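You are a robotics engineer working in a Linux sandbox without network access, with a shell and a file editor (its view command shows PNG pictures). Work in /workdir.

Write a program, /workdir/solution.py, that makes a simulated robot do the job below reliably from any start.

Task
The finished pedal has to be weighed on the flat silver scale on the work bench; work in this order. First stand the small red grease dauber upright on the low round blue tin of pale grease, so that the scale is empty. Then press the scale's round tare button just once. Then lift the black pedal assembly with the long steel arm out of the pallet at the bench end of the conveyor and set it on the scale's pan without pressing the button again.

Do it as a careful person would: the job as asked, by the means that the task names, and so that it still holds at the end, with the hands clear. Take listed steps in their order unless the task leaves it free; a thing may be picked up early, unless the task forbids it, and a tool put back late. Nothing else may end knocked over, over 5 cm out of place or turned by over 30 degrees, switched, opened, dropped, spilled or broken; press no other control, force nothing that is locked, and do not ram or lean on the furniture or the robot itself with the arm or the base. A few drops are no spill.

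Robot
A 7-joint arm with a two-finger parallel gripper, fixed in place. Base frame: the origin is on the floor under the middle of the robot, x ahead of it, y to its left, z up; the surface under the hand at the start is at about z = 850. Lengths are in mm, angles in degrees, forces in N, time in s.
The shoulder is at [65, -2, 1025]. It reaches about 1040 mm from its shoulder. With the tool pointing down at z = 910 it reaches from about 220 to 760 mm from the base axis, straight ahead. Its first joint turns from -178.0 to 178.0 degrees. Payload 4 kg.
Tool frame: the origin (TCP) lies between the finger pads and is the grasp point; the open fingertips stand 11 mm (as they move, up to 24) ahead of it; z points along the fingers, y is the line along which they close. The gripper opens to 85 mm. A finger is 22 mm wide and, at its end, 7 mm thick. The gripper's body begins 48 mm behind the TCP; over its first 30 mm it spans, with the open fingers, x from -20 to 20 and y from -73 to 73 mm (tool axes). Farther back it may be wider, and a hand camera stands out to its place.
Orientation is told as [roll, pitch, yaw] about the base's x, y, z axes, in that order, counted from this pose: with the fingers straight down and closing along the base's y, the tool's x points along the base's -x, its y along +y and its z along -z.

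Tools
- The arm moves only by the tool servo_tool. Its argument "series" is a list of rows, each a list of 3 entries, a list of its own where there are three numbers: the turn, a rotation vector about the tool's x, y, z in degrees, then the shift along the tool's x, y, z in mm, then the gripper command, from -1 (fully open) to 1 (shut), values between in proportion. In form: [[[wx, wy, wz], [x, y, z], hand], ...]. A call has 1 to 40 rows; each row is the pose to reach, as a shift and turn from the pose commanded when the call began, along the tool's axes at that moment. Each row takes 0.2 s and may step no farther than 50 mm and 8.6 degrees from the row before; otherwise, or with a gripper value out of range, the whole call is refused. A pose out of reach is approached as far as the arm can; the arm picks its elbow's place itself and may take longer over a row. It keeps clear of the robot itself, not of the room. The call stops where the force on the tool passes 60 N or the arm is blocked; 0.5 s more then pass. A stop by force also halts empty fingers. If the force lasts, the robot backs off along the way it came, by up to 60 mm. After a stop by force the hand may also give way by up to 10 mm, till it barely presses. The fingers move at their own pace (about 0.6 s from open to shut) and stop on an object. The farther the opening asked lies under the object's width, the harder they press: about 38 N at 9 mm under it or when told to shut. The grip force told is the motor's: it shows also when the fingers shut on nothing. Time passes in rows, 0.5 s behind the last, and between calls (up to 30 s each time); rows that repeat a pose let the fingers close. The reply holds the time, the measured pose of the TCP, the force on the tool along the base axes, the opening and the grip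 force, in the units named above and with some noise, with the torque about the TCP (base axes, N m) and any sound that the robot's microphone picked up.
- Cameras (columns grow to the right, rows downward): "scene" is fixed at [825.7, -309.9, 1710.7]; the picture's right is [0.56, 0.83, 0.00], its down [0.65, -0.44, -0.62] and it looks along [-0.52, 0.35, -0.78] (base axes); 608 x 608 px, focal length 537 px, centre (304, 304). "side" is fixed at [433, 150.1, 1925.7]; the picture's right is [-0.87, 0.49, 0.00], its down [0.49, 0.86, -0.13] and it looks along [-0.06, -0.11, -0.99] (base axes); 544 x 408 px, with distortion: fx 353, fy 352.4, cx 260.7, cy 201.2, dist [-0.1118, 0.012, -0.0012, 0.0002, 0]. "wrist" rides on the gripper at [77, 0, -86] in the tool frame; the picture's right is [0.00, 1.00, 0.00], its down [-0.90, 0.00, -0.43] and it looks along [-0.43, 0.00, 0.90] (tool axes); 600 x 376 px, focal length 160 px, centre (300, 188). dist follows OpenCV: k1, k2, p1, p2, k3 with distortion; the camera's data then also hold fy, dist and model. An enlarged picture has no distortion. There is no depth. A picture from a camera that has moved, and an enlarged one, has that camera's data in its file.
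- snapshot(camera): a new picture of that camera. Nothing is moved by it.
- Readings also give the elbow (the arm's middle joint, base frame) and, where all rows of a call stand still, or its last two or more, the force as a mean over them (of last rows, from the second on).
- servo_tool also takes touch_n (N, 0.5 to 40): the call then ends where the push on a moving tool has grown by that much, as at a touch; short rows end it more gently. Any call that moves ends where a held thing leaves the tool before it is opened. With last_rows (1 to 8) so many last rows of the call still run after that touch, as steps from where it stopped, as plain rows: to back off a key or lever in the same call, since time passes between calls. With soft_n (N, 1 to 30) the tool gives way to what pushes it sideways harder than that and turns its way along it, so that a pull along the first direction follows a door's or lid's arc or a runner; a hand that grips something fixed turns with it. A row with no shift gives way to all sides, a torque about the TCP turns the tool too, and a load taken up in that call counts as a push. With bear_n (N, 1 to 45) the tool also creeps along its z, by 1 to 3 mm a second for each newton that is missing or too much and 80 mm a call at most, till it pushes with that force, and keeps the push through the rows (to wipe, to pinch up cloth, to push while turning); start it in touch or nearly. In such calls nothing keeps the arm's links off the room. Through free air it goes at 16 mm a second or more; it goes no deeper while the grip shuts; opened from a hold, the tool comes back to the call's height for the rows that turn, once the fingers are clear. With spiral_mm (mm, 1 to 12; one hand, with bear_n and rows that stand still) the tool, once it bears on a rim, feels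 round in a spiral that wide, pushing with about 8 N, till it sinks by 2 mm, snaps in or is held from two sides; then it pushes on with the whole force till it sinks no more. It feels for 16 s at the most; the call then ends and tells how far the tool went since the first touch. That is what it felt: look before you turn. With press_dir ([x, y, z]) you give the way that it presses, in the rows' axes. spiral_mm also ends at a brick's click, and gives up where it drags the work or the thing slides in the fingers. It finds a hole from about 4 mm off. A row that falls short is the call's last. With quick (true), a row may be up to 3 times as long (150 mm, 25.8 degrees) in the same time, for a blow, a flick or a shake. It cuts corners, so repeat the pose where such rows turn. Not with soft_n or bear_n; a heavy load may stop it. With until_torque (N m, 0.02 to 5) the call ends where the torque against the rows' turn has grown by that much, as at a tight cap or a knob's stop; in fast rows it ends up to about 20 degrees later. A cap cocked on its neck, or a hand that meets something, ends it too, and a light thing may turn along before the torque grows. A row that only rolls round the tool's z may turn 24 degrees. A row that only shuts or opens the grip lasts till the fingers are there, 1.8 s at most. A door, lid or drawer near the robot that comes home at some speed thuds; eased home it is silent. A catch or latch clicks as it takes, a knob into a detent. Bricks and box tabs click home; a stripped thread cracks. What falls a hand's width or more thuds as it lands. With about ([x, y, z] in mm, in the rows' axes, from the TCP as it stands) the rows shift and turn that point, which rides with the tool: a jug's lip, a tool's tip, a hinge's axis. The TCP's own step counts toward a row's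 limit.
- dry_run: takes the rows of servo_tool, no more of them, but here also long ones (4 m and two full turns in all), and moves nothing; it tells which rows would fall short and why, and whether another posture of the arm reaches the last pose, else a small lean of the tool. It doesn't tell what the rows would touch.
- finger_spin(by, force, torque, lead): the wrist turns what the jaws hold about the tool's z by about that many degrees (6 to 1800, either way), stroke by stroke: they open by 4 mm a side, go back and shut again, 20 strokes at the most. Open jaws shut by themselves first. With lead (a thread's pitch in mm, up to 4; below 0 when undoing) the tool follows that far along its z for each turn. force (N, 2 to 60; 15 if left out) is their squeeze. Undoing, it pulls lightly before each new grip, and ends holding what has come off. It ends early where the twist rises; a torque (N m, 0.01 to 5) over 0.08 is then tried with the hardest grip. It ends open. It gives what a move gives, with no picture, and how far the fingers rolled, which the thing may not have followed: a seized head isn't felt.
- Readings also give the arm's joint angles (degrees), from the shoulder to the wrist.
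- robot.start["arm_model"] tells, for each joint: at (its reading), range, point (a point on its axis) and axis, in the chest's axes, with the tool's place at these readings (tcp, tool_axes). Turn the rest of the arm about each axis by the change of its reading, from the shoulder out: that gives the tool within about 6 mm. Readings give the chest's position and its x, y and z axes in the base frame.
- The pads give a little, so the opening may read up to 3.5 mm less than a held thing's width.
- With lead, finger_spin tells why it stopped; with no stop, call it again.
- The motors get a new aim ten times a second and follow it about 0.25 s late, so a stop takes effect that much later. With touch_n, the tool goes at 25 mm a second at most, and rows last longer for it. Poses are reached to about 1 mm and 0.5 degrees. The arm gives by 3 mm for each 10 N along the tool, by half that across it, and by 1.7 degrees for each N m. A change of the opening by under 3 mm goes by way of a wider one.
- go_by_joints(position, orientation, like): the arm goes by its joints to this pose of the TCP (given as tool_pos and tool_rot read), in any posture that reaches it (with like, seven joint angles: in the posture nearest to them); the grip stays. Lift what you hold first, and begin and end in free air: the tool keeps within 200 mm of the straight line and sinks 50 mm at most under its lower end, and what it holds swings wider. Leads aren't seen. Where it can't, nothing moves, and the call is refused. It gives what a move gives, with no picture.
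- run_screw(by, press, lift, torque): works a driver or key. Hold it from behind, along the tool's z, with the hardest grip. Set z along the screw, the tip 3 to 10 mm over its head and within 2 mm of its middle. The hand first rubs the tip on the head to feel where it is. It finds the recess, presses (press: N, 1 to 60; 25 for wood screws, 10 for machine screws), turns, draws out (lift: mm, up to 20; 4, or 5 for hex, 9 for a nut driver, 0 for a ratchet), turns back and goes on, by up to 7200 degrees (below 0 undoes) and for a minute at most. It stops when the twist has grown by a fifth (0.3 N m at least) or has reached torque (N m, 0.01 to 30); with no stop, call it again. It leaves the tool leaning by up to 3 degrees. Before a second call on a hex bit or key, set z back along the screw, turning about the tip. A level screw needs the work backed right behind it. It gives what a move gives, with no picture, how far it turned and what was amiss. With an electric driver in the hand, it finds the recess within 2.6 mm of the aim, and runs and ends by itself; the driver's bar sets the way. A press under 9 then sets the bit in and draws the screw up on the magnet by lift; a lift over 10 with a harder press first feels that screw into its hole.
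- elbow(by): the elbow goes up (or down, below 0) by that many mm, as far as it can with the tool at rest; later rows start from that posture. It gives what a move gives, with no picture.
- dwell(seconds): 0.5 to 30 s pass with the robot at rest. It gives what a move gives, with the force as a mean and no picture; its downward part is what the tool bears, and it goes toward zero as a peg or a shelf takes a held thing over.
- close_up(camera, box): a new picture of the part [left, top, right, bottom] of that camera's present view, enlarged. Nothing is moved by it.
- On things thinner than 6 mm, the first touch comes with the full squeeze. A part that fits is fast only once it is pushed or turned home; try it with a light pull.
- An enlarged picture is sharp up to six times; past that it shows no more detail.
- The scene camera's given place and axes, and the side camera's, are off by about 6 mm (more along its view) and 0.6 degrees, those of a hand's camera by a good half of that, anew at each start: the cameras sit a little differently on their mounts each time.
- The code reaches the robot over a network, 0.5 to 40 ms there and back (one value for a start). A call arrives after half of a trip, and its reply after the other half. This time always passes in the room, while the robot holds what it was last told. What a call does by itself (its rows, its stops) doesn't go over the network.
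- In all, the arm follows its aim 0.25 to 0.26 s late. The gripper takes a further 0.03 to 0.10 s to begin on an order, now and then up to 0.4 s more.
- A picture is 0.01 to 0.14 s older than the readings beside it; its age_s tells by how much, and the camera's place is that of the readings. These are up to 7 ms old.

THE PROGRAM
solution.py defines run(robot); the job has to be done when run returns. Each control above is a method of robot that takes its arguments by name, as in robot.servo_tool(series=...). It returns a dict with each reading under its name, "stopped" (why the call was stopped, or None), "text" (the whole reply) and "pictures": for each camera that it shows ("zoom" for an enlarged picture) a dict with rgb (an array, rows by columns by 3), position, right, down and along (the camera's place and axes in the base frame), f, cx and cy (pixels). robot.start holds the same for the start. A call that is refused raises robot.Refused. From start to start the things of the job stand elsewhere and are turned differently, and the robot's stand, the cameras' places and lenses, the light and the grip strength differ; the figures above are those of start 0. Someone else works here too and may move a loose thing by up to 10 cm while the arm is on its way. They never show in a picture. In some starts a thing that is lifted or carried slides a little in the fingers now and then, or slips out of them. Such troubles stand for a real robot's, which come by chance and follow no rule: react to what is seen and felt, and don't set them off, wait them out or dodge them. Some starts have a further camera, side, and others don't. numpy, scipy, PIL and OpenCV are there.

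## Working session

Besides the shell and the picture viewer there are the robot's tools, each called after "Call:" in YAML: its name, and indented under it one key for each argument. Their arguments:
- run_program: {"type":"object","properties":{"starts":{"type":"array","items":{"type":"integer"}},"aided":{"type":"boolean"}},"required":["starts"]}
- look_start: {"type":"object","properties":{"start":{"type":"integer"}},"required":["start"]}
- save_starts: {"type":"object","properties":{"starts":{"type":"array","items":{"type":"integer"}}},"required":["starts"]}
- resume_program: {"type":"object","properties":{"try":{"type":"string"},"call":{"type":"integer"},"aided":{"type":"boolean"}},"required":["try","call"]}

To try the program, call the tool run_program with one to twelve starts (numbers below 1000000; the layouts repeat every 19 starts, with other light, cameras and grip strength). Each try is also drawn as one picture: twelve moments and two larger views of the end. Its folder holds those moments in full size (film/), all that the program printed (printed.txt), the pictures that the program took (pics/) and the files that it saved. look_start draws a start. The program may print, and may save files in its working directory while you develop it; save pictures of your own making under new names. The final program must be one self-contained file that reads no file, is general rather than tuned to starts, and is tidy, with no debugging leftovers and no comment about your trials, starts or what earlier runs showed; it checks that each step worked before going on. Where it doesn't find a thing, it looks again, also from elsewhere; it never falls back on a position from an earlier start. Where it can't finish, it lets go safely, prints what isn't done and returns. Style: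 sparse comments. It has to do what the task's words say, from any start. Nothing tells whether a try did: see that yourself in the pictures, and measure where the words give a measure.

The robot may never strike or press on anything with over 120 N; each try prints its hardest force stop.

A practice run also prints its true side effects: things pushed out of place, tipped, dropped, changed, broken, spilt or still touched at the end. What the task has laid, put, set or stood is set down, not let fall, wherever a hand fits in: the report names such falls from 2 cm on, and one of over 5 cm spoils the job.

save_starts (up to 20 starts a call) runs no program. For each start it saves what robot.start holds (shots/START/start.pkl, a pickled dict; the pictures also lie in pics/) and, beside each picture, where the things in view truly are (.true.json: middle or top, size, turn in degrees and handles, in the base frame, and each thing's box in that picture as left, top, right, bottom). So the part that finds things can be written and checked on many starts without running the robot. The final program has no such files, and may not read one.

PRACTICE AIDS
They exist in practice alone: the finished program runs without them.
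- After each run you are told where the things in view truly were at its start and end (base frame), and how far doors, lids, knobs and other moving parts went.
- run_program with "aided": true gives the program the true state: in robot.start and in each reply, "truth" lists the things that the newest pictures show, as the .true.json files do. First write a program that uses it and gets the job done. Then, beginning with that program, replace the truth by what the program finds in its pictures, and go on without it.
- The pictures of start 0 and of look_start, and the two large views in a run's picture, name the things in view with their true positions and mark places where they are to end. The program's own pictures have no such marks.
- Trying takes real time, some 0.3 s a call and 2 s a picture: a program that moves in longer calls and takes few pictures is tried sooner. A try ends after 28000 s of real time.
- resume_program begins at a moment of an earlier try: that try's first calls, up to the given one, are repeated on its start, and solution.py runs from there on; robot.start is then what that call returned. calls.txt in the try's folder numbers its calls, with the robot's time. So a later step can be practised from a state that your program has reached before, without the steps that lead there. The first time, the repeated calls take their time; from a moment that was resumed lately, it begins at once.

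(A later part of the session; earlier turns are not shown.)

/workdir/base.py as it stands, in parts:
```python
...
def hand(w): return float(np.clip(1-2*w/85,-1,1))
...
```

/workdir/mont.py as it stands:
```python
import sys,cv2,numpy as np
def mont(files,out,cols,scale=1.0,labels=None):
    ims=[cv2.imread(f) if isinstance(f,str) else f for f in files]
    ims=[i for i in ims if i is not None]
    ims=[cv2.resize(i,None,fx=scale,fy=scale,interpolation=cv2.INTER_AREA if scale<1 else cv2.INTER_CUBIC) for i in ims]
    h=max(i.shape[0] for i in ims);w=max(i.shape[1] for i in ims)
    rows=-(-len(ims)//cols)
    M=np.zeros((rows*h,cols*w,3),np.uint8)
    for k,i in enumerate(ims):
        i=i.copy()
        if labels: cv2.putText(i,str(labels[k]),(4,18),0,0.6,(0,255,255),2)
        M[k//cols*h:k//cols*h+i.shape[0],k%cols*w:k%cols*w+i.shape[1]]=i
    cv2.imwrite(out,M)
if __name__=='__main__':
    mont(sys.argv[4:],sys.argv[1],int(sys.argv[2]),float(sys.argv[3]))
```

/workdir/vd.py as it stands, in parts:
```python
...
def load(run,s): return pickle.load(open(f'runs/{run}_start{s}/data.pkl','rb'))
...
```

View /workdir/v/m.png

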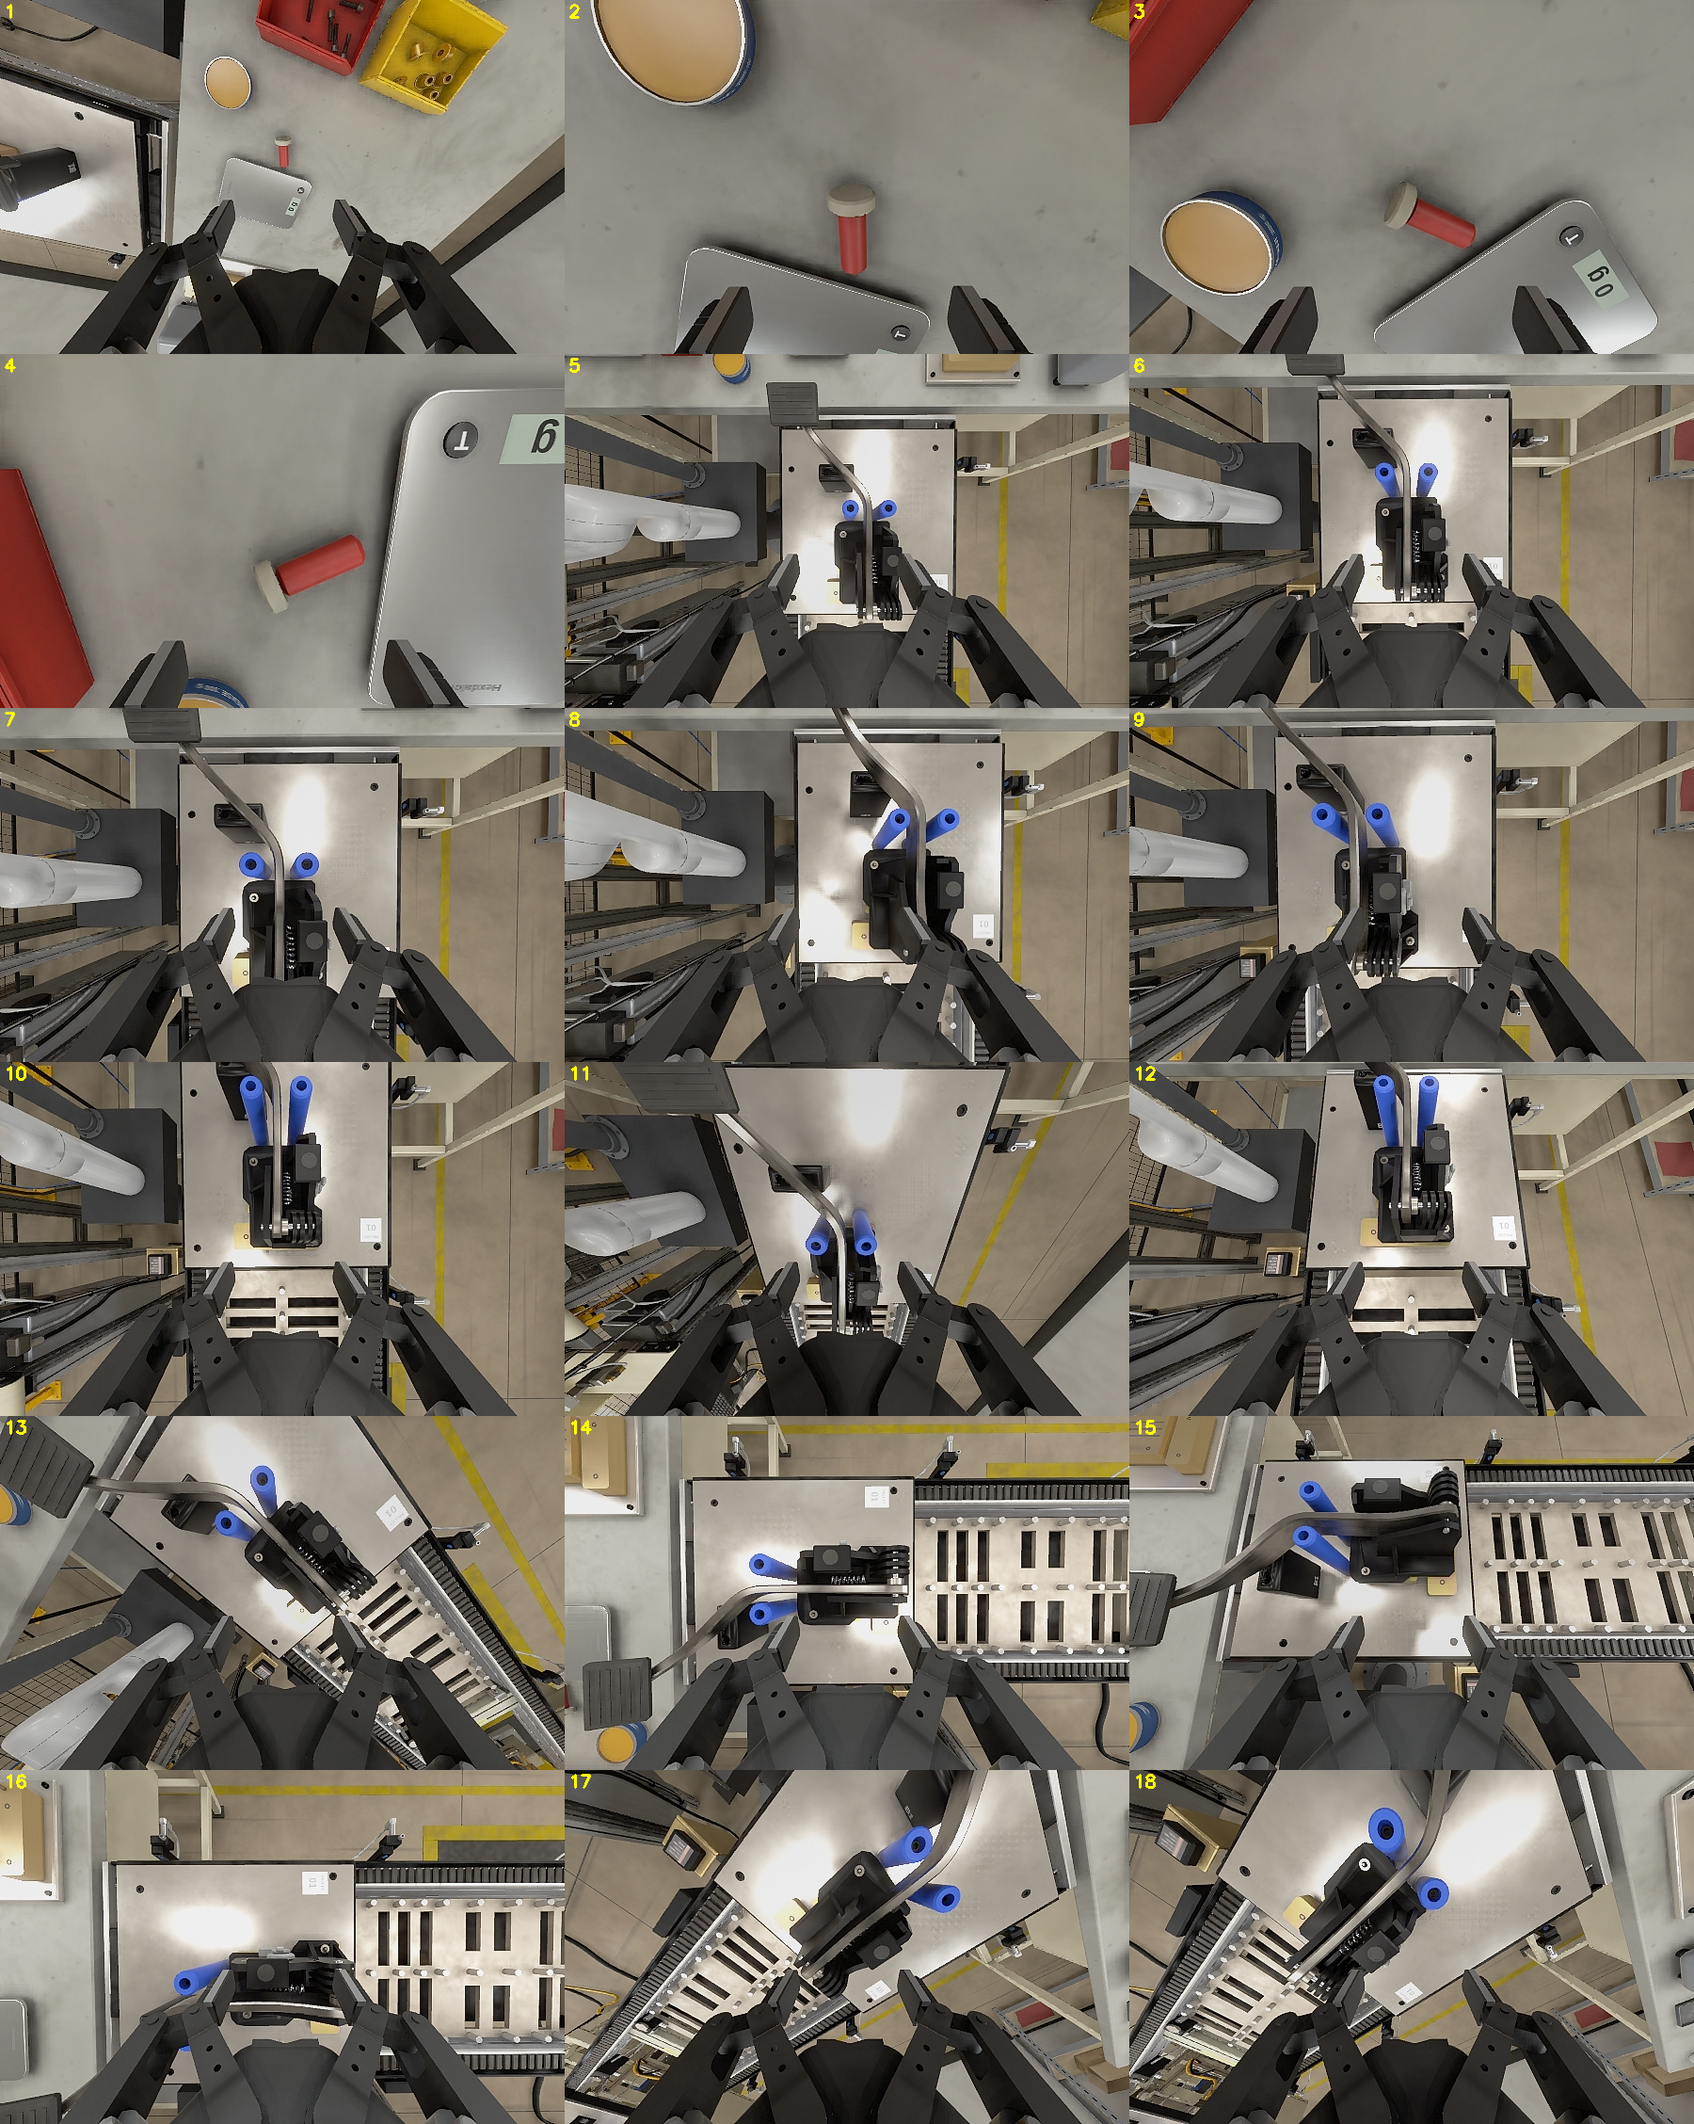

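```bash
cd /workdir && cat > core.py <<'E'
import itertools

import cv2
import numpy as np
from scipy.optimize import minimize
from scipy.spatial.transform import Rotation

UP = np.array([0.0, 0.0, 1.0])
DOWN = np.diag([-1.0, 1.0, -1.0])

def unit(v):
    return v / np.linalg.norm(v)

def turned(yaw, pitch=0.0, roll=0.0):
    return Rotation.from_euler("ZYX", [yaw, pitch, roll], degrees=True).as_matrix()

def box(x0, x1, y0, y1, z0, z1):
    return np.array(list(itertools.product((x0, x1), (y0, y1), (z0, z1))), float)

def cylinder(radius, z0, z1):
    angles = np.linspace(0, 2 * np.pi, 24, endpoint=False)
    return np.array([[radius * np.cos(a), radius * np.sin(a), z] for a in angles for z in (z0, z1)])

def placed(solids, origin, axes):
    return [solid @ axes.T + origin for solid in solids]

def ramp(values, low, high):
    return np.clip((values - low) / (high - low), 0, 1).astype(np.float32)

def gripper_solids(opening):
    half = opening / 2
    side = [box(-16, 17, half - 4, half + 17, -22, 27), box(-24, 24, half - 8, half + 26, -50, -14),
            box(-24, 24, 0, 78, -90, -32)]
    return side + [solid * [1, -1, 1] for solid in side] + [box(-45, 45, -45, 45, -100, -46)]

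class View:
    def __init__(self, picture, tcp, axes, opening):
        self.rgb = picture["rgb"].astype(np.float32) / 255
        self.hue, self.sat, self.val = cv2.split(cv2.cvtColor(self.rgb, cv2.COLOR_RGB2HSV))
        self.eye = np.array(picture["position"], float)
        self.axes = np.array([picture["right"], picture["down"], picture["along"]], float)
        self.focal = picture["f"]
        self.centre = np.array([picture["cx"], picture["cy"]]) - 0.5
        self.free = 1 - self.draw(placed(gripper_solids(opening), tcp, axes)).astype(np.float32)

    def pixels(self, points):
        local = (points - self.eye) @ self.axes.T
        return self.centre + self.focal * local[..., :2] / np.maximum(local[..., 2:], 1.0)

    def point(self, pixel, z):
        ray = np.append((np.array(pixel) - self.centre) / self.focal, 1) @ self.axes
        return self.eye + ray * (z - self.eye[2]) / min(ray[2], -1e-3)

    def draw(self, solids):
        mask = np.zeros(self.rgb.shape[:2], np.uint8)
        for solid in solids:
            corners = np.round(np.clip(self.pixels(solid), -1e4, 1e4) * 16).astype(np.int32)
            cv2.fillConvexPoly(mask, cv2.convexHull(corners), 1, shift=4)
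        return mask

    def sample(self, image, points):
        uv = self.pixels(points).astype(np.float32)
        return cv2.remap(image, uv[..., 0], uv[..., 1], cv2.INTER_LINEAR)

    def colour(self, hue, spread, sat):
        off = np.abs((self.hue - hue + 180) % 360 - 180)
        return ramp(off, spread + 3, spread - 3) * ramp(self.sat, sat - 0.1, sat + 0.1) * ramp(self.val, 0.06, 0.12)

    def dark(self):
        light = np.percentile(self.val[self.free > 0], 75)
        return ramp(self.val, 0.62 * light, 0.38 * light)
E
cat > dev.py <<'E'
import pickle,glob
np.set_printoptions(precision=2,suppress=True,linewidth=200)
from mont import mont
def shots(pat,names):
    for f in sorted(glob.glob(f'runs/{pat}/data.pkl')):
        for x in pickle.load(open(f,'rb')):
            if x['name'] in names:
                yield f.split('/')[1].replace('start',''),x['name'],View(x['pic'],x['p'],x['R'],x['w']),{t['name']:t for t in x['truth'] or []},x
def overlay(v,*masks,g=.65):
    im=np.ascontiguousarray((255*v.rgb**g).astype(np.uint8)[:,:,::-1])
    for m,c in zip(masks,[(0,255,0),(0,0,255),(255,0,255),(255,255,0)]):
        cv2.drawContours(im,cv2.findContours((m>.5).astype(np.uint8),cv2.RETR_LIST,cv2.CHAIN_APPROX_NONE)[0],-1,c,1)
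    return im
E
cat > fitmodel.py <<'E'
exec(open('core.py').read()); exec(open('dev.py').read())
V=[(v,np.array(T['pedal assembly']['centre'])-[0,0,58],x) for n,_,v,T,x in shots('018*',['pedal'])]
B=np.array([(-78,54,-5,86,0,12),(-64,54,-100,100,0,12),(40,77,-100,-30,0,10),(-30,-22,-80,48,0,75),(-30,50,-82,-48,0,114),(14,50,2,52,0,106),(20,50,-50,85,0,50)],float)
ARM=[box(-15,1,-82,115,58,110)]
W=[]
for v,P,x in V:
    keep=v.free*(1-v.draw(placed(ARM,P,np.eye(3))))*(1-cv2.dilate((v.colour(228,25,.45)>.3).astype(np.uint8),np.ones((3,3))))
    near=cv2.dilate(v.draw(placed([box(*b) for b in B],P,np.eye(3))),np.ones((15,15)))
    w=(1-2*v.dark())*keep*near
    k=3; w=cv2.resize(w,None,fx=k,fy=k); 
    u=View.__new__(View); u.__dict__=dict(v.__dict__); u.rgb=np.zeros((376*k,600*k,1),np.uint8); u.focal*=k; u.centre=(u.centre+.5)*k-.5
    W.append((u,w,P,x,v.eye.copy(),v.axes.copy()))
def cost(B,c):
    t=0
    for u,w,P,x,e,A in W:
        u.eye=e+x['R']@c[:3]; u.axes=A@Rotation.from_rotvec(x['R']@c[3:]*.2,degrees=True).as_matrix().T
        t+=cv2.sumElems(cv2.multiply(w,u.draw(placed([box(*b) for b in B],P,np.eye(3))),dtype=cv2.CV_32F))[0]
    return t+300*(c**2).sum()
c=np.zeros(6); best=cost(B,c); print(best)
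for step in (4,2,2,1,1):
    for arr in (c,B):
        f=arr.reshape(-1)
        for i in range(len(f)):
            if arr is B and i%6==4: continue
            for s in (step,-step):
                s=s/2 if arr is c else s
                while True:
                    f[i]+=s; t=cost(B,c)
                    if t<best-30: best=t
                    else: f[i]-=s; break
    print(best,c,flush=True)
print(B.astype(int).tolist())
ims=[]
for (v,P,x),(u,*_) in zip(V,W):
    v.eye=u.eye;v.axes=u.axes
    im=overlay(v,v.draw(placed([box(*b) for b in B],P,np.eye(3))),v.free)
    cc=v.pixels(P+[0,0,50]).astype(int); x0=np.clip(cc[0]-110,0,380);y0=np.clip(cc[1]-110,0,156); ims.append(im[y0:y0+220,x0:x0+220])
mont(ims,'v/m.png',5,1.6)
E
time python3 fitmodel.py
```

```text
-537899.9409185717
-569570.0390437365 [ 2. -2. -4.  0.  0.  0.]
-576603.4902491425 [ 2. -2. -2.  0.  0.  0.]
-580349.4528029839 [ 1. -2. -2.  0.  0.  0.]
-583439.2730466205 [ 0.5 -1.5 -1.5  0.5  0.   0. ]
-585042.503023829 [ 0.5 -1.  -1.5  0.5  0.   0. ]
[[-76, 55, -7, 90, 0, 8], [-64, 51, -98, 100, 0, 7], [40, 75, -97, -20, 0, 9], [-26, -8, -89, 48, 0, 83], [-26, 44, -75, -46, 0, 114], [10, 50, -3, 47, 0, 98], [20, 49, -50, 72, 0, 80]]
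real	2m25.154s
user	2m15.144s
sys	0m0.475s
```

View /workdir/v/m.png

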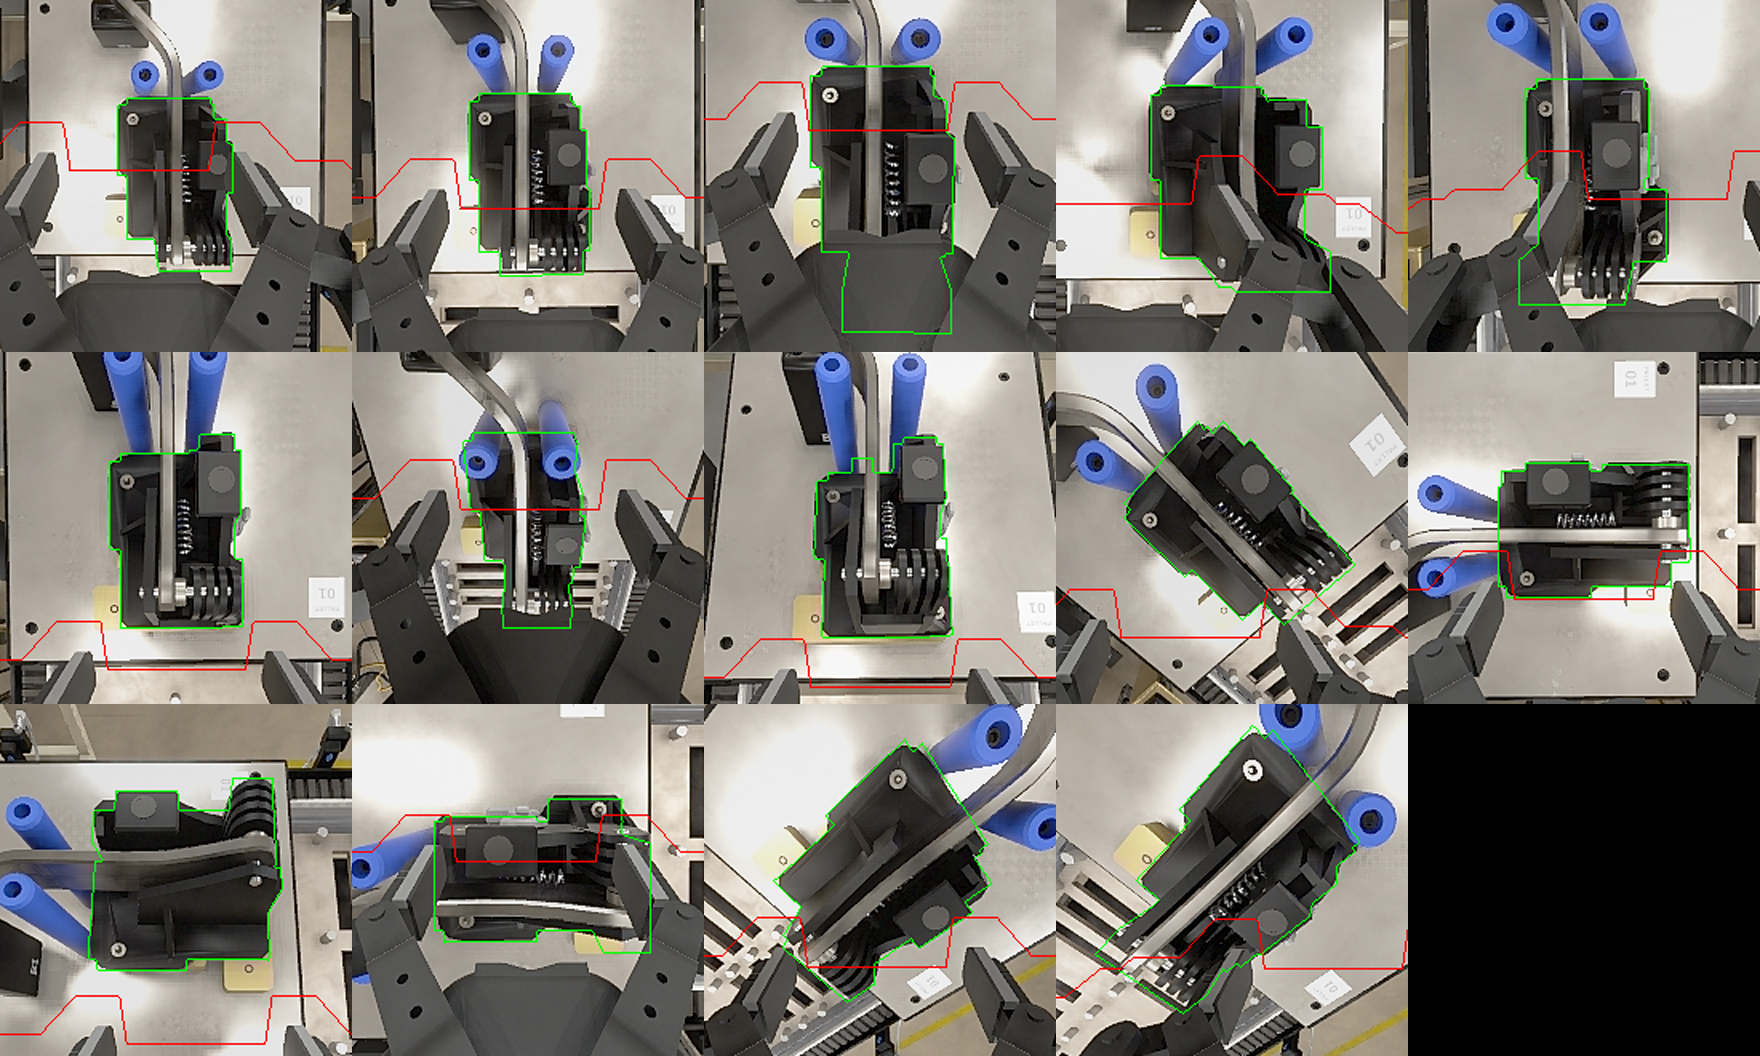

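```bash
cd /workdir && cat > t.py <<'E'
exec(open('core.py').read()); exec(open('dev.py').read())
def gs(o):
    h=o/2; t=11+13*(1-(o/85)**2)
    side=[box(-11,11,h,h+7,t-38,t),box(-13,13,h+3,h+18,t-50,t-30)]
    return side+[s*[1,-1,1] for s in side]
ims=[]
for pat,names in [('018*',['lying']),('015_start3[02]',['dauber_in','tin_held','pedal_grip','scale_far'])]:
  for n,nm,v,T,x in shots(pat,names):
    ims.append(overlay(v,v.draw(placed(gs(x['w']),x['p'],x['R'])),g=.5))
mont([ims[i] for i in (0,3,4,5,6,7)],'v/m.png',2,1.4)
E
python3 t.py
```

```text
(no output)
```

View /workdir/v/m.png

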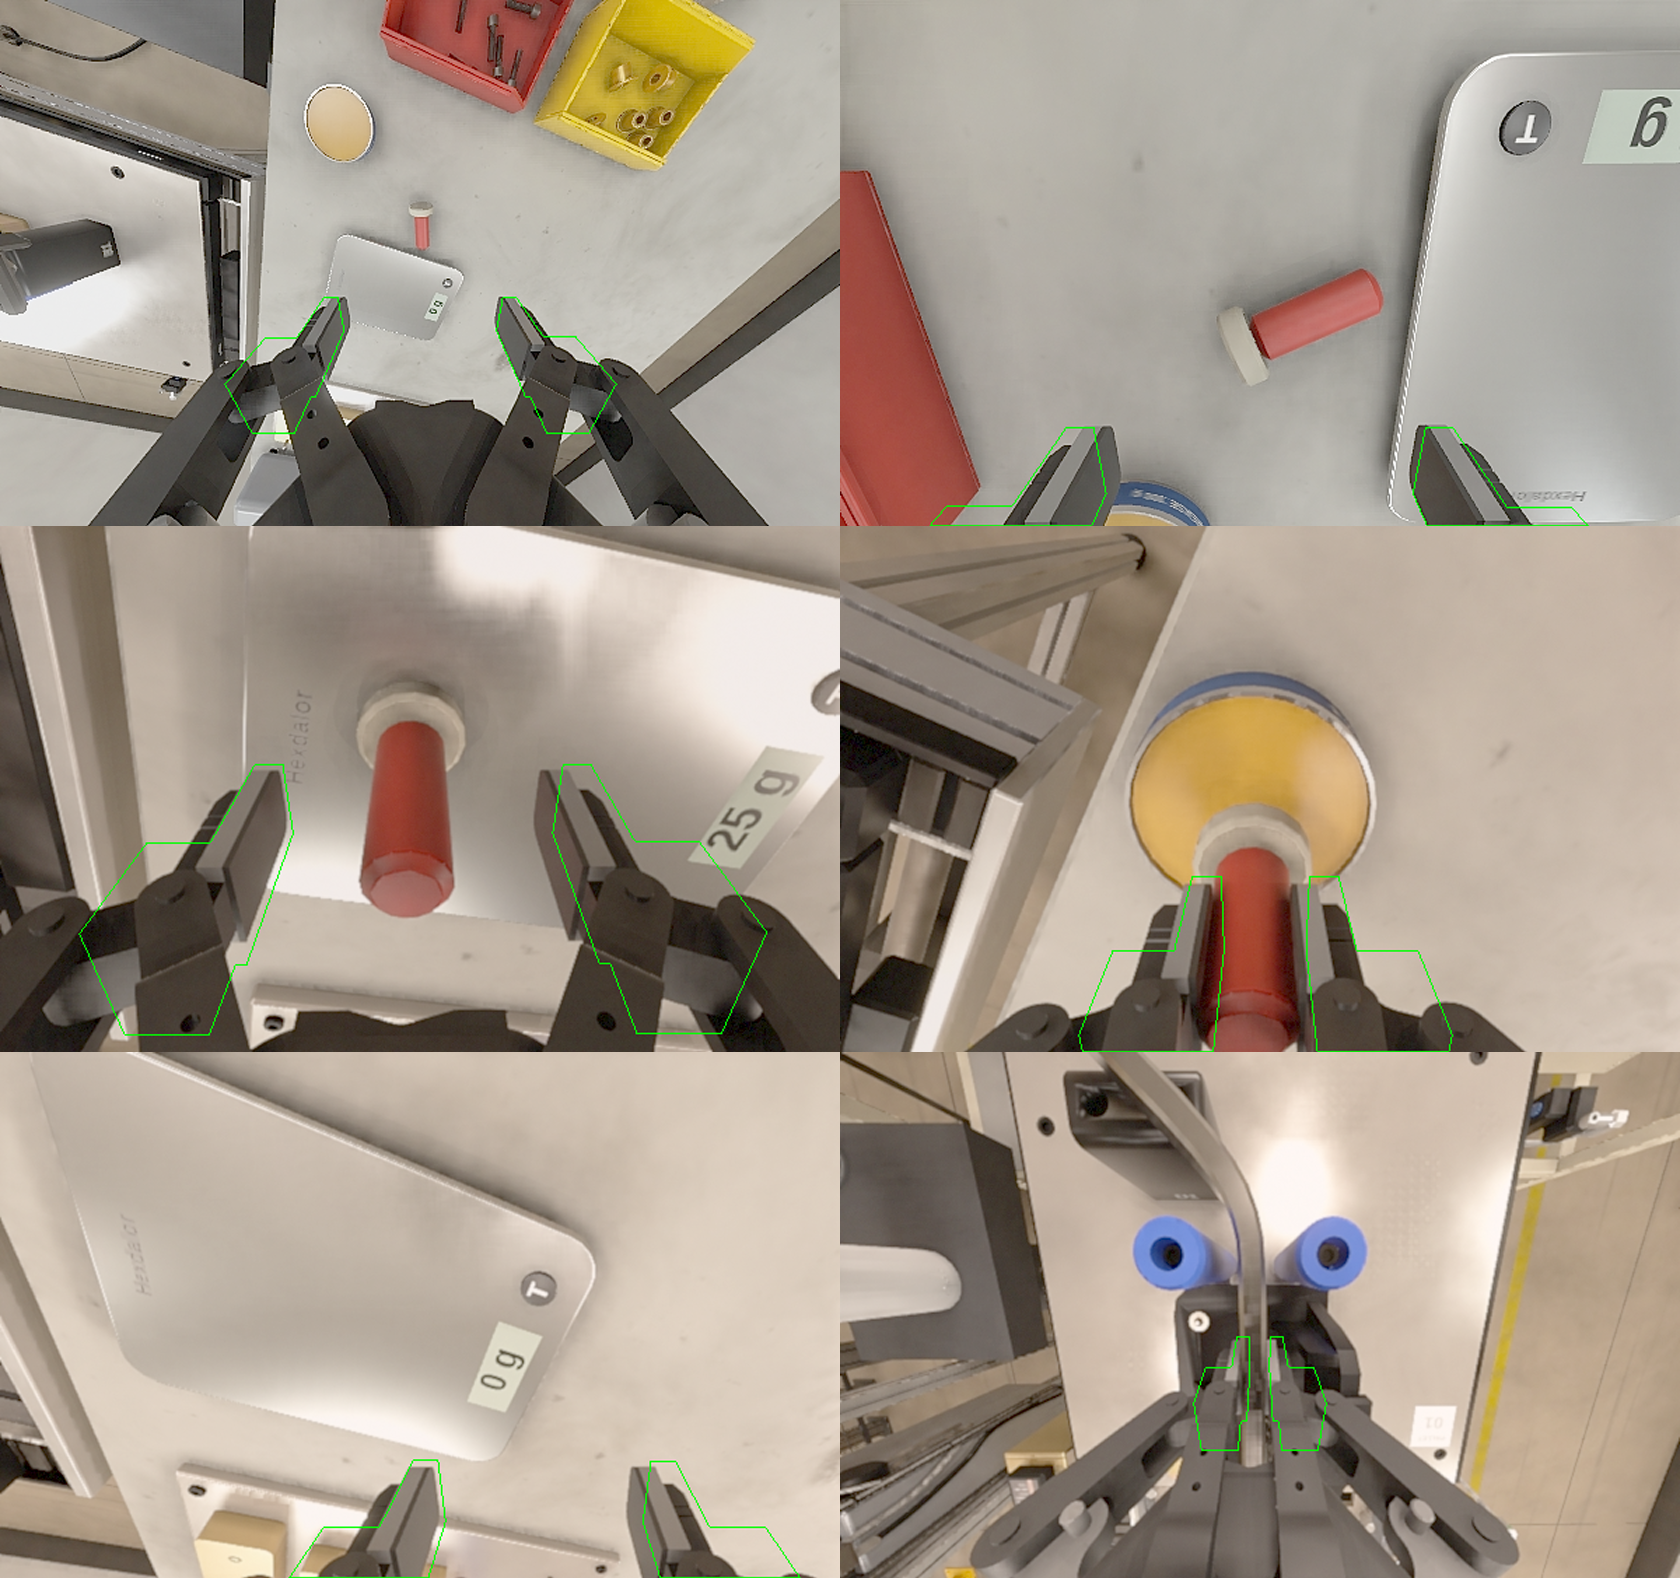

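```bash
cd /workdir && cat > core.py <<'E'
import itertools
from collections import namedtuple

import cv2
import numpy as np
from scipy.ndimage import maximum_filter
from scipy.optimize import minimize
from scipy.spatial.transform import Rotation

UP = np.array([0.0, 0.0, 1.0])
DOWN = np.diag([-1.0, 1.0, -1.0])
BENCH_Z, PAN_Z, BUTTON_Z, TIN_Z, NEST_Z = 850.0, 868.0, 871.0, 874.0, 897.0

Pose = namedtuple("Pose", "at axes")


def unit(v):
    return v / np.linalg.norm(v)


def gap(a, b):
    return np.linalg.norm((a - b)[:2])


def turned(yaw, pitch=0.0, roll=0.0):
    return Rotation.from_euler("ZYX", [yaw, pitch, roll], degrees=True).as_matrix()


def heading(v):
    return np.degrees(np.arctan2(v[1], v[0]))


def box(x0, x1, y0, y1, z0, z1):
    return np.array(list(itertools.product((x0, x1), (y0, y1), (z0, z1))), float)


def cylinder(radius, z0, z1):
    angles = np.linspace(0, 2 * np.pi, 24, endpoint=False)
    return np.array([[radius * np.cos(a), radius * np.sin(a), z] for a in angles for z in (z0, z1)])


def placed(solids, pose):
    return [solid @ pose.axes.T + pose.at for solid in solids]


def mirrored(solids):
    return solids + [solid * [1, -1, 1] for solid in solids]


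def ramp(values, low, high):
    return np.clip((values - low) / (high - low), 0, 1).astype(np.float32)


DAUBER_HANDLE = [np.vstack([cylinder(11, 10, 67), cylinder(8, 67, 70)])]
DAUBER_FOOT = [cylinder(18, 0, 10)]
PEDAL_BODY = [box(-76, 55, -7, 90, 0, 8), box(-64, 51, -98, 100, 0, 7), box(40, 75, -97, -20, 0, 9),
              box(-26, -8, -89, 48, 0, 83), box(-26, 44, -75, -46, 0, 114), box(10, 50, -3, 47, 0, 98),
              box(20, 49, -50, 72, 0, 80)]
PEDAL_PAD = [box(-168, -98, 243, 313, 125, 135)]
PEDAL_ARM = [box(-15, 1, -82, 115, 58, 110)]
OPEN_FINGERS = mirrored([box(-11, 11, 42.5, 49.5, -27, 11),
                         np.vstack([box(-7, 7, 46, 52, -27, 3), box(-7, 7, 46, 57, -27, -12)])])


def gripper_solids(opening):
    half, tip = opening / 2, 24 - 13 * (opening / 85) ** 2
    return mirrored([box(-13, 14, half - 2, half + 14, tip - 40, tip + 2),
                     box(-16, 14, half - 1, half + 34, tip - 60, tip - 34),
                     box(-20, 20, half / 2, half + 42, -90, tip - 48), box(-30, 24, 0, 38, -100, -56)])


class View:
    def __init__(self, picture, hand, opening, offset=(0, 0, 0)):
        self.rgb = picture["rgb"].astype(np.float32) / 255
        self.hue, self.sat, self.val = cv2.split(cv2.cvtColor(self.rgb, cv2.COLOR_RGB2HSV))
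        self.eye = np.array(picture["position"], float) + hand.axes @ offset
        self.axes = np.array([picture["right"], picture["down"], picture["along"]], float)
        self.focal = picture["f"]
        self.centre = np.array([picture["cx"], picture["cy"]]) - 0.5
        self.free = 1 - self.draw(placed(gripper_solids(opening), hand)).astype(np.float32)

    def pixels(self, points):
        local = (points - self.eye) @ self.axes.T
        return self.centre + self.focal * local[..., :2] / np.maximum(local[..., 2:], 1.0)

    def point(self, pixel, z):
        ray = np.append((np.array(pixel) - self.centre) / self.focal, 1) @ self.axes
        return self.eye + ray * (z - self.eye[2]) / min(ray[2], -1e-3)

    def draw(self, solids):
        mask = np.zeros(self.rgb.shape[:2], np.uint8)
        for solid in solids:
            corners = np.round(np.clip(self.pixels(solid), -1e4, 1e4) * 16).astype(np.int32)
            cv2.fillConvexPoly(mask, cv2.convexHull(corners), 1, shift=4)
        return mask

    def sample(self, image, points):
        uv = np.clip(self.pixels(points), -1e4, 1e4).astype(np.float32)
        return cv2.remap(image, uv[..., 0], uv[..., 1], cv2.INTER_LINEAR)

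    def colour(self, hue, spread, sat):
        off = np.abs((self.hue - hue + 180) % 360 - 180)
        return ramp(off, spread + 3, spread - 3) * ramp(self.sat, sat - 0.1, sat + 0.1) * ramp(self.val, 0.06, 0.12)

    def red(self):
        return self.colour(2, 14, 0.42)

    def dark(self):
        light = np.percentile(self.val[self.free > 0], 75)
        return ramp(self.val, 0.65 * light, 0.4 * light)


def grid(centre, z, half, step):
    ticks = np.arange(-half, half + step / 2, step)
    return np.stack(np.broadcast_arrays(centre[0] + ticks[None, :], centre[1] + ticks[:, None], z), -1)


def ring(inner, outer, step):
    radius = np.linalg.norm(grid((0, 0), 0, np.ceil(outer / step) * step, step), axis=-1)
    kernel = ramp(radius, inner - step / 2, inner + step / 2) if inner else 1
    return kernel * ramp(radius, outer + step / 2, outer - step / 2)


def local_mean(image, valid, kernel):
    """Mean of the visible part under the kernel, and how large that part is."""
    kernel = kernel / kernel.sum()
    seen = cv2.filter2D(valid, -1, kernel, borderType=cv2.BORDER_CONSTANT)
    return cv2.filter2D(image * valid, -1, kernel, borderType=cv2.BORDER_CONSTANT) / np.maximum(seen, 0.02), seen


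def peaks(score, least, size, count):
    found = np.argwhere((score >= least) & (score == maximum_filter(score, size)))
    return sorted(map(tuple, found), key=lambda index: -score[index])[:count]


def fit(sights, model, start, steps, rounds=2):
    """Model parameters whose outline best covers the evidence of (view, evidence, valid), and the overlap."""
    weights = [(1 - 2 * evidence) * valid for _, evidence, valid in sights]

    def cost(q):
        solids = model(q)
        masks = [view.draw(solids) for view, _, _ in sights]
        return sum(cv2.mean(weight, mask)[0] * cv2.countNonZero(mask) for weight, mask in zip(weights, masks))

    q, steps = np.array(start, float), np.array(steps, float)
    for k in range(rounds):
        simplex = np.vstack([np.zeros(len(q)), np.eye(len(q)) * (-0.5) ** k])
        q = q + steps * minimize(lambda s: cost(q + s * steps), simplex[0], method="Nelder-Mead",
                                 options=dict(initial_simplex=simplex, xatol=0.03, fatol=np.inf)).x
    both = either = 0.0
    for view, evidence, valid in sights:
        mask = view.draw(model(q))
        margin = 2 * int(np.sqrt(mask.sum()) / 12) + 3
        around = cv2.dilate(mask, np.ones((margin, margin))) * valid
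        both += (evidence * mask * valid).sum()
        either += (np.maximum(evidence, mask) * around).sum()
    return q, both / max(either, 1)


def camera_offset(view, hand):
    """How far the camera sits from its given place, judged by the open fingertips."""
    sight = (view, view.dark(), np.ones_like(view.val))
    shift, overlap = fit([sight], lambda q: placed(OPEN_FINGERS, Pose(hand.at - hand.axes @ q, hand.axes)),
                         [0, 0, 0], [2, 2, 2])
    return shift, overlap


def red_spots(view):
    """Places of red things of about the dauber's size."""
    count, _, stats, centres = cv2.connectedComponentsWithStats((view.red() > 0.5).astype(np.uint8))
    spots = []
    for area, centre in zip(stats[1:, cv2.CC_STAT_AREA], centres[1:]):
        at = view.point(centre, PAN_Z + 40)
        size = area * (((at - view.eye) @ view.axes[2]) / view.focal) ** 2
        if area >= 15 and 200 < size < 3000:
            spots.append(at)
    return spots


def standing_dauber(view, spot):
    sight = (view, view.red(), view.free)
    model = lambda q: placed(DAUBER_HANDLE, Pose(q[:3], np.eye(3)))
    ray = (spot - view.eye) / (spot[2] - view.eye[2])
    return fit([sight], lambda q: model(np.array([q[0], q[1], PAN_Z]) + ray * q[2]), [*spot[:2], 0], [3, 3, 8]), ray


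def tin_in(view, near, half):
    step = 2 if half > 150 else 1
    points = grid(near, TIN_Z, half, step)
    valid = view.sample(view.free * (1 - view.red()), points)
    grease = view.sample(view.colour(38, 10, 0.38), points)
    inside, seen = local_mean(grease, valid, ring(20, 39, step))
    outside, _ = local_mean(grease, valid, ring(42, 52, step))
    score = (inside - outside) * (seen > 0.3)
    return [(points[i], score[i]) for i in peaks(score, 0.3, 15, 2)]


def scale_in(view, near, half):
    step = 1.5 if half > 150 else 0.75
    points = grid(near, BUTTON_Z, half, step)
    light = np.log(view.val + 0.02)
    valid, flat = view.sample(view.free, points), view.sample(light, points)
    disc, seen = local_mean(flat, valid, ring(4, 9.5, step))
    around, _ = local_mean(flat, valid, ring(10.5, 15, step))
    darkness = (around - disc) * (seen > 0.8)
    green = (view.rgb @ np.float32([-0.5, 1, -0.5])) / (view.val + 0.05)
    panel = grid((0, 0), 0, 36, 2).reshape(-1, 3)
    edge = np.maximum(np.abs(panel[:, 0]) - 30, np.abs(panel[:, 1]) - 12)
    panel, inner = panel[np.abs(edge) < 6.5] + [55, 0, PAN_Z - BUTTON_Z], edge[np.abs(edge) < 6.5] < 0.5
    yaws = np.arange(-180, 180, 1.0)
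    fan = np.array([panel @ turned(yaw).T for yaw in yaws])
    found = []
    for index in peaks(darkness, 0.12, 9, 25):
        tint, shown = view.sample(green, points[index] + fan), view.sample(view.free, points[index] + fan)
        mean = lambda part: (tint * shown)[:, part].sum(1) / np.maximum(shown[:, part].sum(1), 0.6 * part.sum())
        contrast = (mean(inner) - mean(~inner)) * (shown.mean(1) > 0.6)
        found.append((contrast.max(), darkness[index], points[index], yaws[contrast.argmax()]))
    return sorted(found, key=lambda f: -f[0])[:2]
E
sed -i "s/View(x\['pic'\],x\['p'\],x\['R'\],x\['w'\])/View(x['pic'],Pose(x['p'],x['R']),x['w'],OFF.get(f.split('\/')[1].split('start')[1],(0,0,0)))/; s/^def shots/OFF={}\ndef shots/" dev.py
cat > t.py <<'E'
exec(open('core.py').read()); exec(open('dev.py').read())
ims=[];off={}
for n,nm,v,T,x in shots('01[0358]*',['survey']):
    p=dict(x['pic']); k=3
    p['rgb']=cv2.resize(p['rgb'][105:243,190:410],None,fx=k,fy=k,interpolation=cv2.INTER_CUBIC); p['f']*=k; p['cx']=(300-190)*k; p['cy']=(188-105)*k
    h=Pose(x['p'],x['R']); u=View(p,h,85); q,s=camera_offset(u,h); off[n.split('_')[1]]=q
    print(n,q,round(s,2),end=' | ')
    ims.append(overlay(u,u.draw(placed(OPEN_FINGERS,Pose(h.at-h.axes@q,h.axes))),u.dark())[280:])
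print(np.mean(list(off.values()),0),np.std(list(off.values()),0))
pickle.dump(off,open('off.pkl','wb'))
mont(ims[::2],'v/m.png',3,.9)
E
python3 t.py
```

```text
010_0 [-4.66  1.83  1.13] 0.81 | 010_1 [ 0.03  0.49 -1.01] 0.85 | 010_10 [-0.61  4.64 -1.29] 0.83 | 010_14 [ 1.57 -1.85 -8.47] 0.87 | 010_15 [-3.41 -0.33  7.64] 0.79 | 010_2 [-0.31 -0.89 -4.81] 0.86 | 010_3 [-1.96  1.79  2.77] 0.83 | 010_5 [ 3.28 -1.66 -1.19] 0.85 | 010_6 [-1.29  0.47  7.08] 0.79 | 010_7 [1.54 0.39 1.88] 0.81 | 010_8 [-0.35  1.57 -8.31] 0.84 | 010_9 [-0.14 -1.43  1.13] 0.8 | 013_19 [-1.71 -0.16  5.63] 0.82 | 013_20 [-0.69 -0.51  2.55] 0.83 | 013_21 [ 2.45  1.12 -2.1 ] 0.8 | 013_22 [-4.12 -2.11  4.  ] 0.82 | 013_23 [ 2.11 -0.23 -3.06] 0.84 | 013_24 [-1.12  0.39 -3.55] 0.84 | 013_25 [1.5  0.25 2.41] 0.77 | 013_26 [-1.3   0.1   1.67] 0.82 | 013_27 [ 2.38  2.37 -0.06] 0.79 | 013_28 [-2.16 -0.82 -2.66] 0.84 | 013_29 [-3.99  0.23  9.51] 0.82 | 013_30 [ 5.41  3.17 -9.51] 0.8 | 015_21 [ 2.46  0.83 -1.04] 0.81 | 015_23 [ 2.52 -0.35 -3.35] 0.84 | 015_25 [1.65 0.88 2.1 ] 0.78 | 015_29 [-4.02  0.26  9.41] 0.82 | 015_30 [ 5.4   3.23 -9.75] 0.8 | 015_31 [2.61 3.2  3.39] 0.8 | 015_32 [4.38 3.46 0.46] 0.79 | 015_33 [-1.93  0.09 -0.69] 0.81 | 015_34 [ 2.66 -4.05 -2.05] 0.8 | 015_35 [ 14.85  -5.24 -26.18] 0.74 | 015_36 [-0.97 -3.26  2.65] 0.85 | 015_37 [2.16 0.54 3.24] 0.78 | 018_40 [ 2.83 -1.35 -8.97] 0.83 | [ 0.61  0.08 -0.83] [3.57 2.11 6.48]
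```

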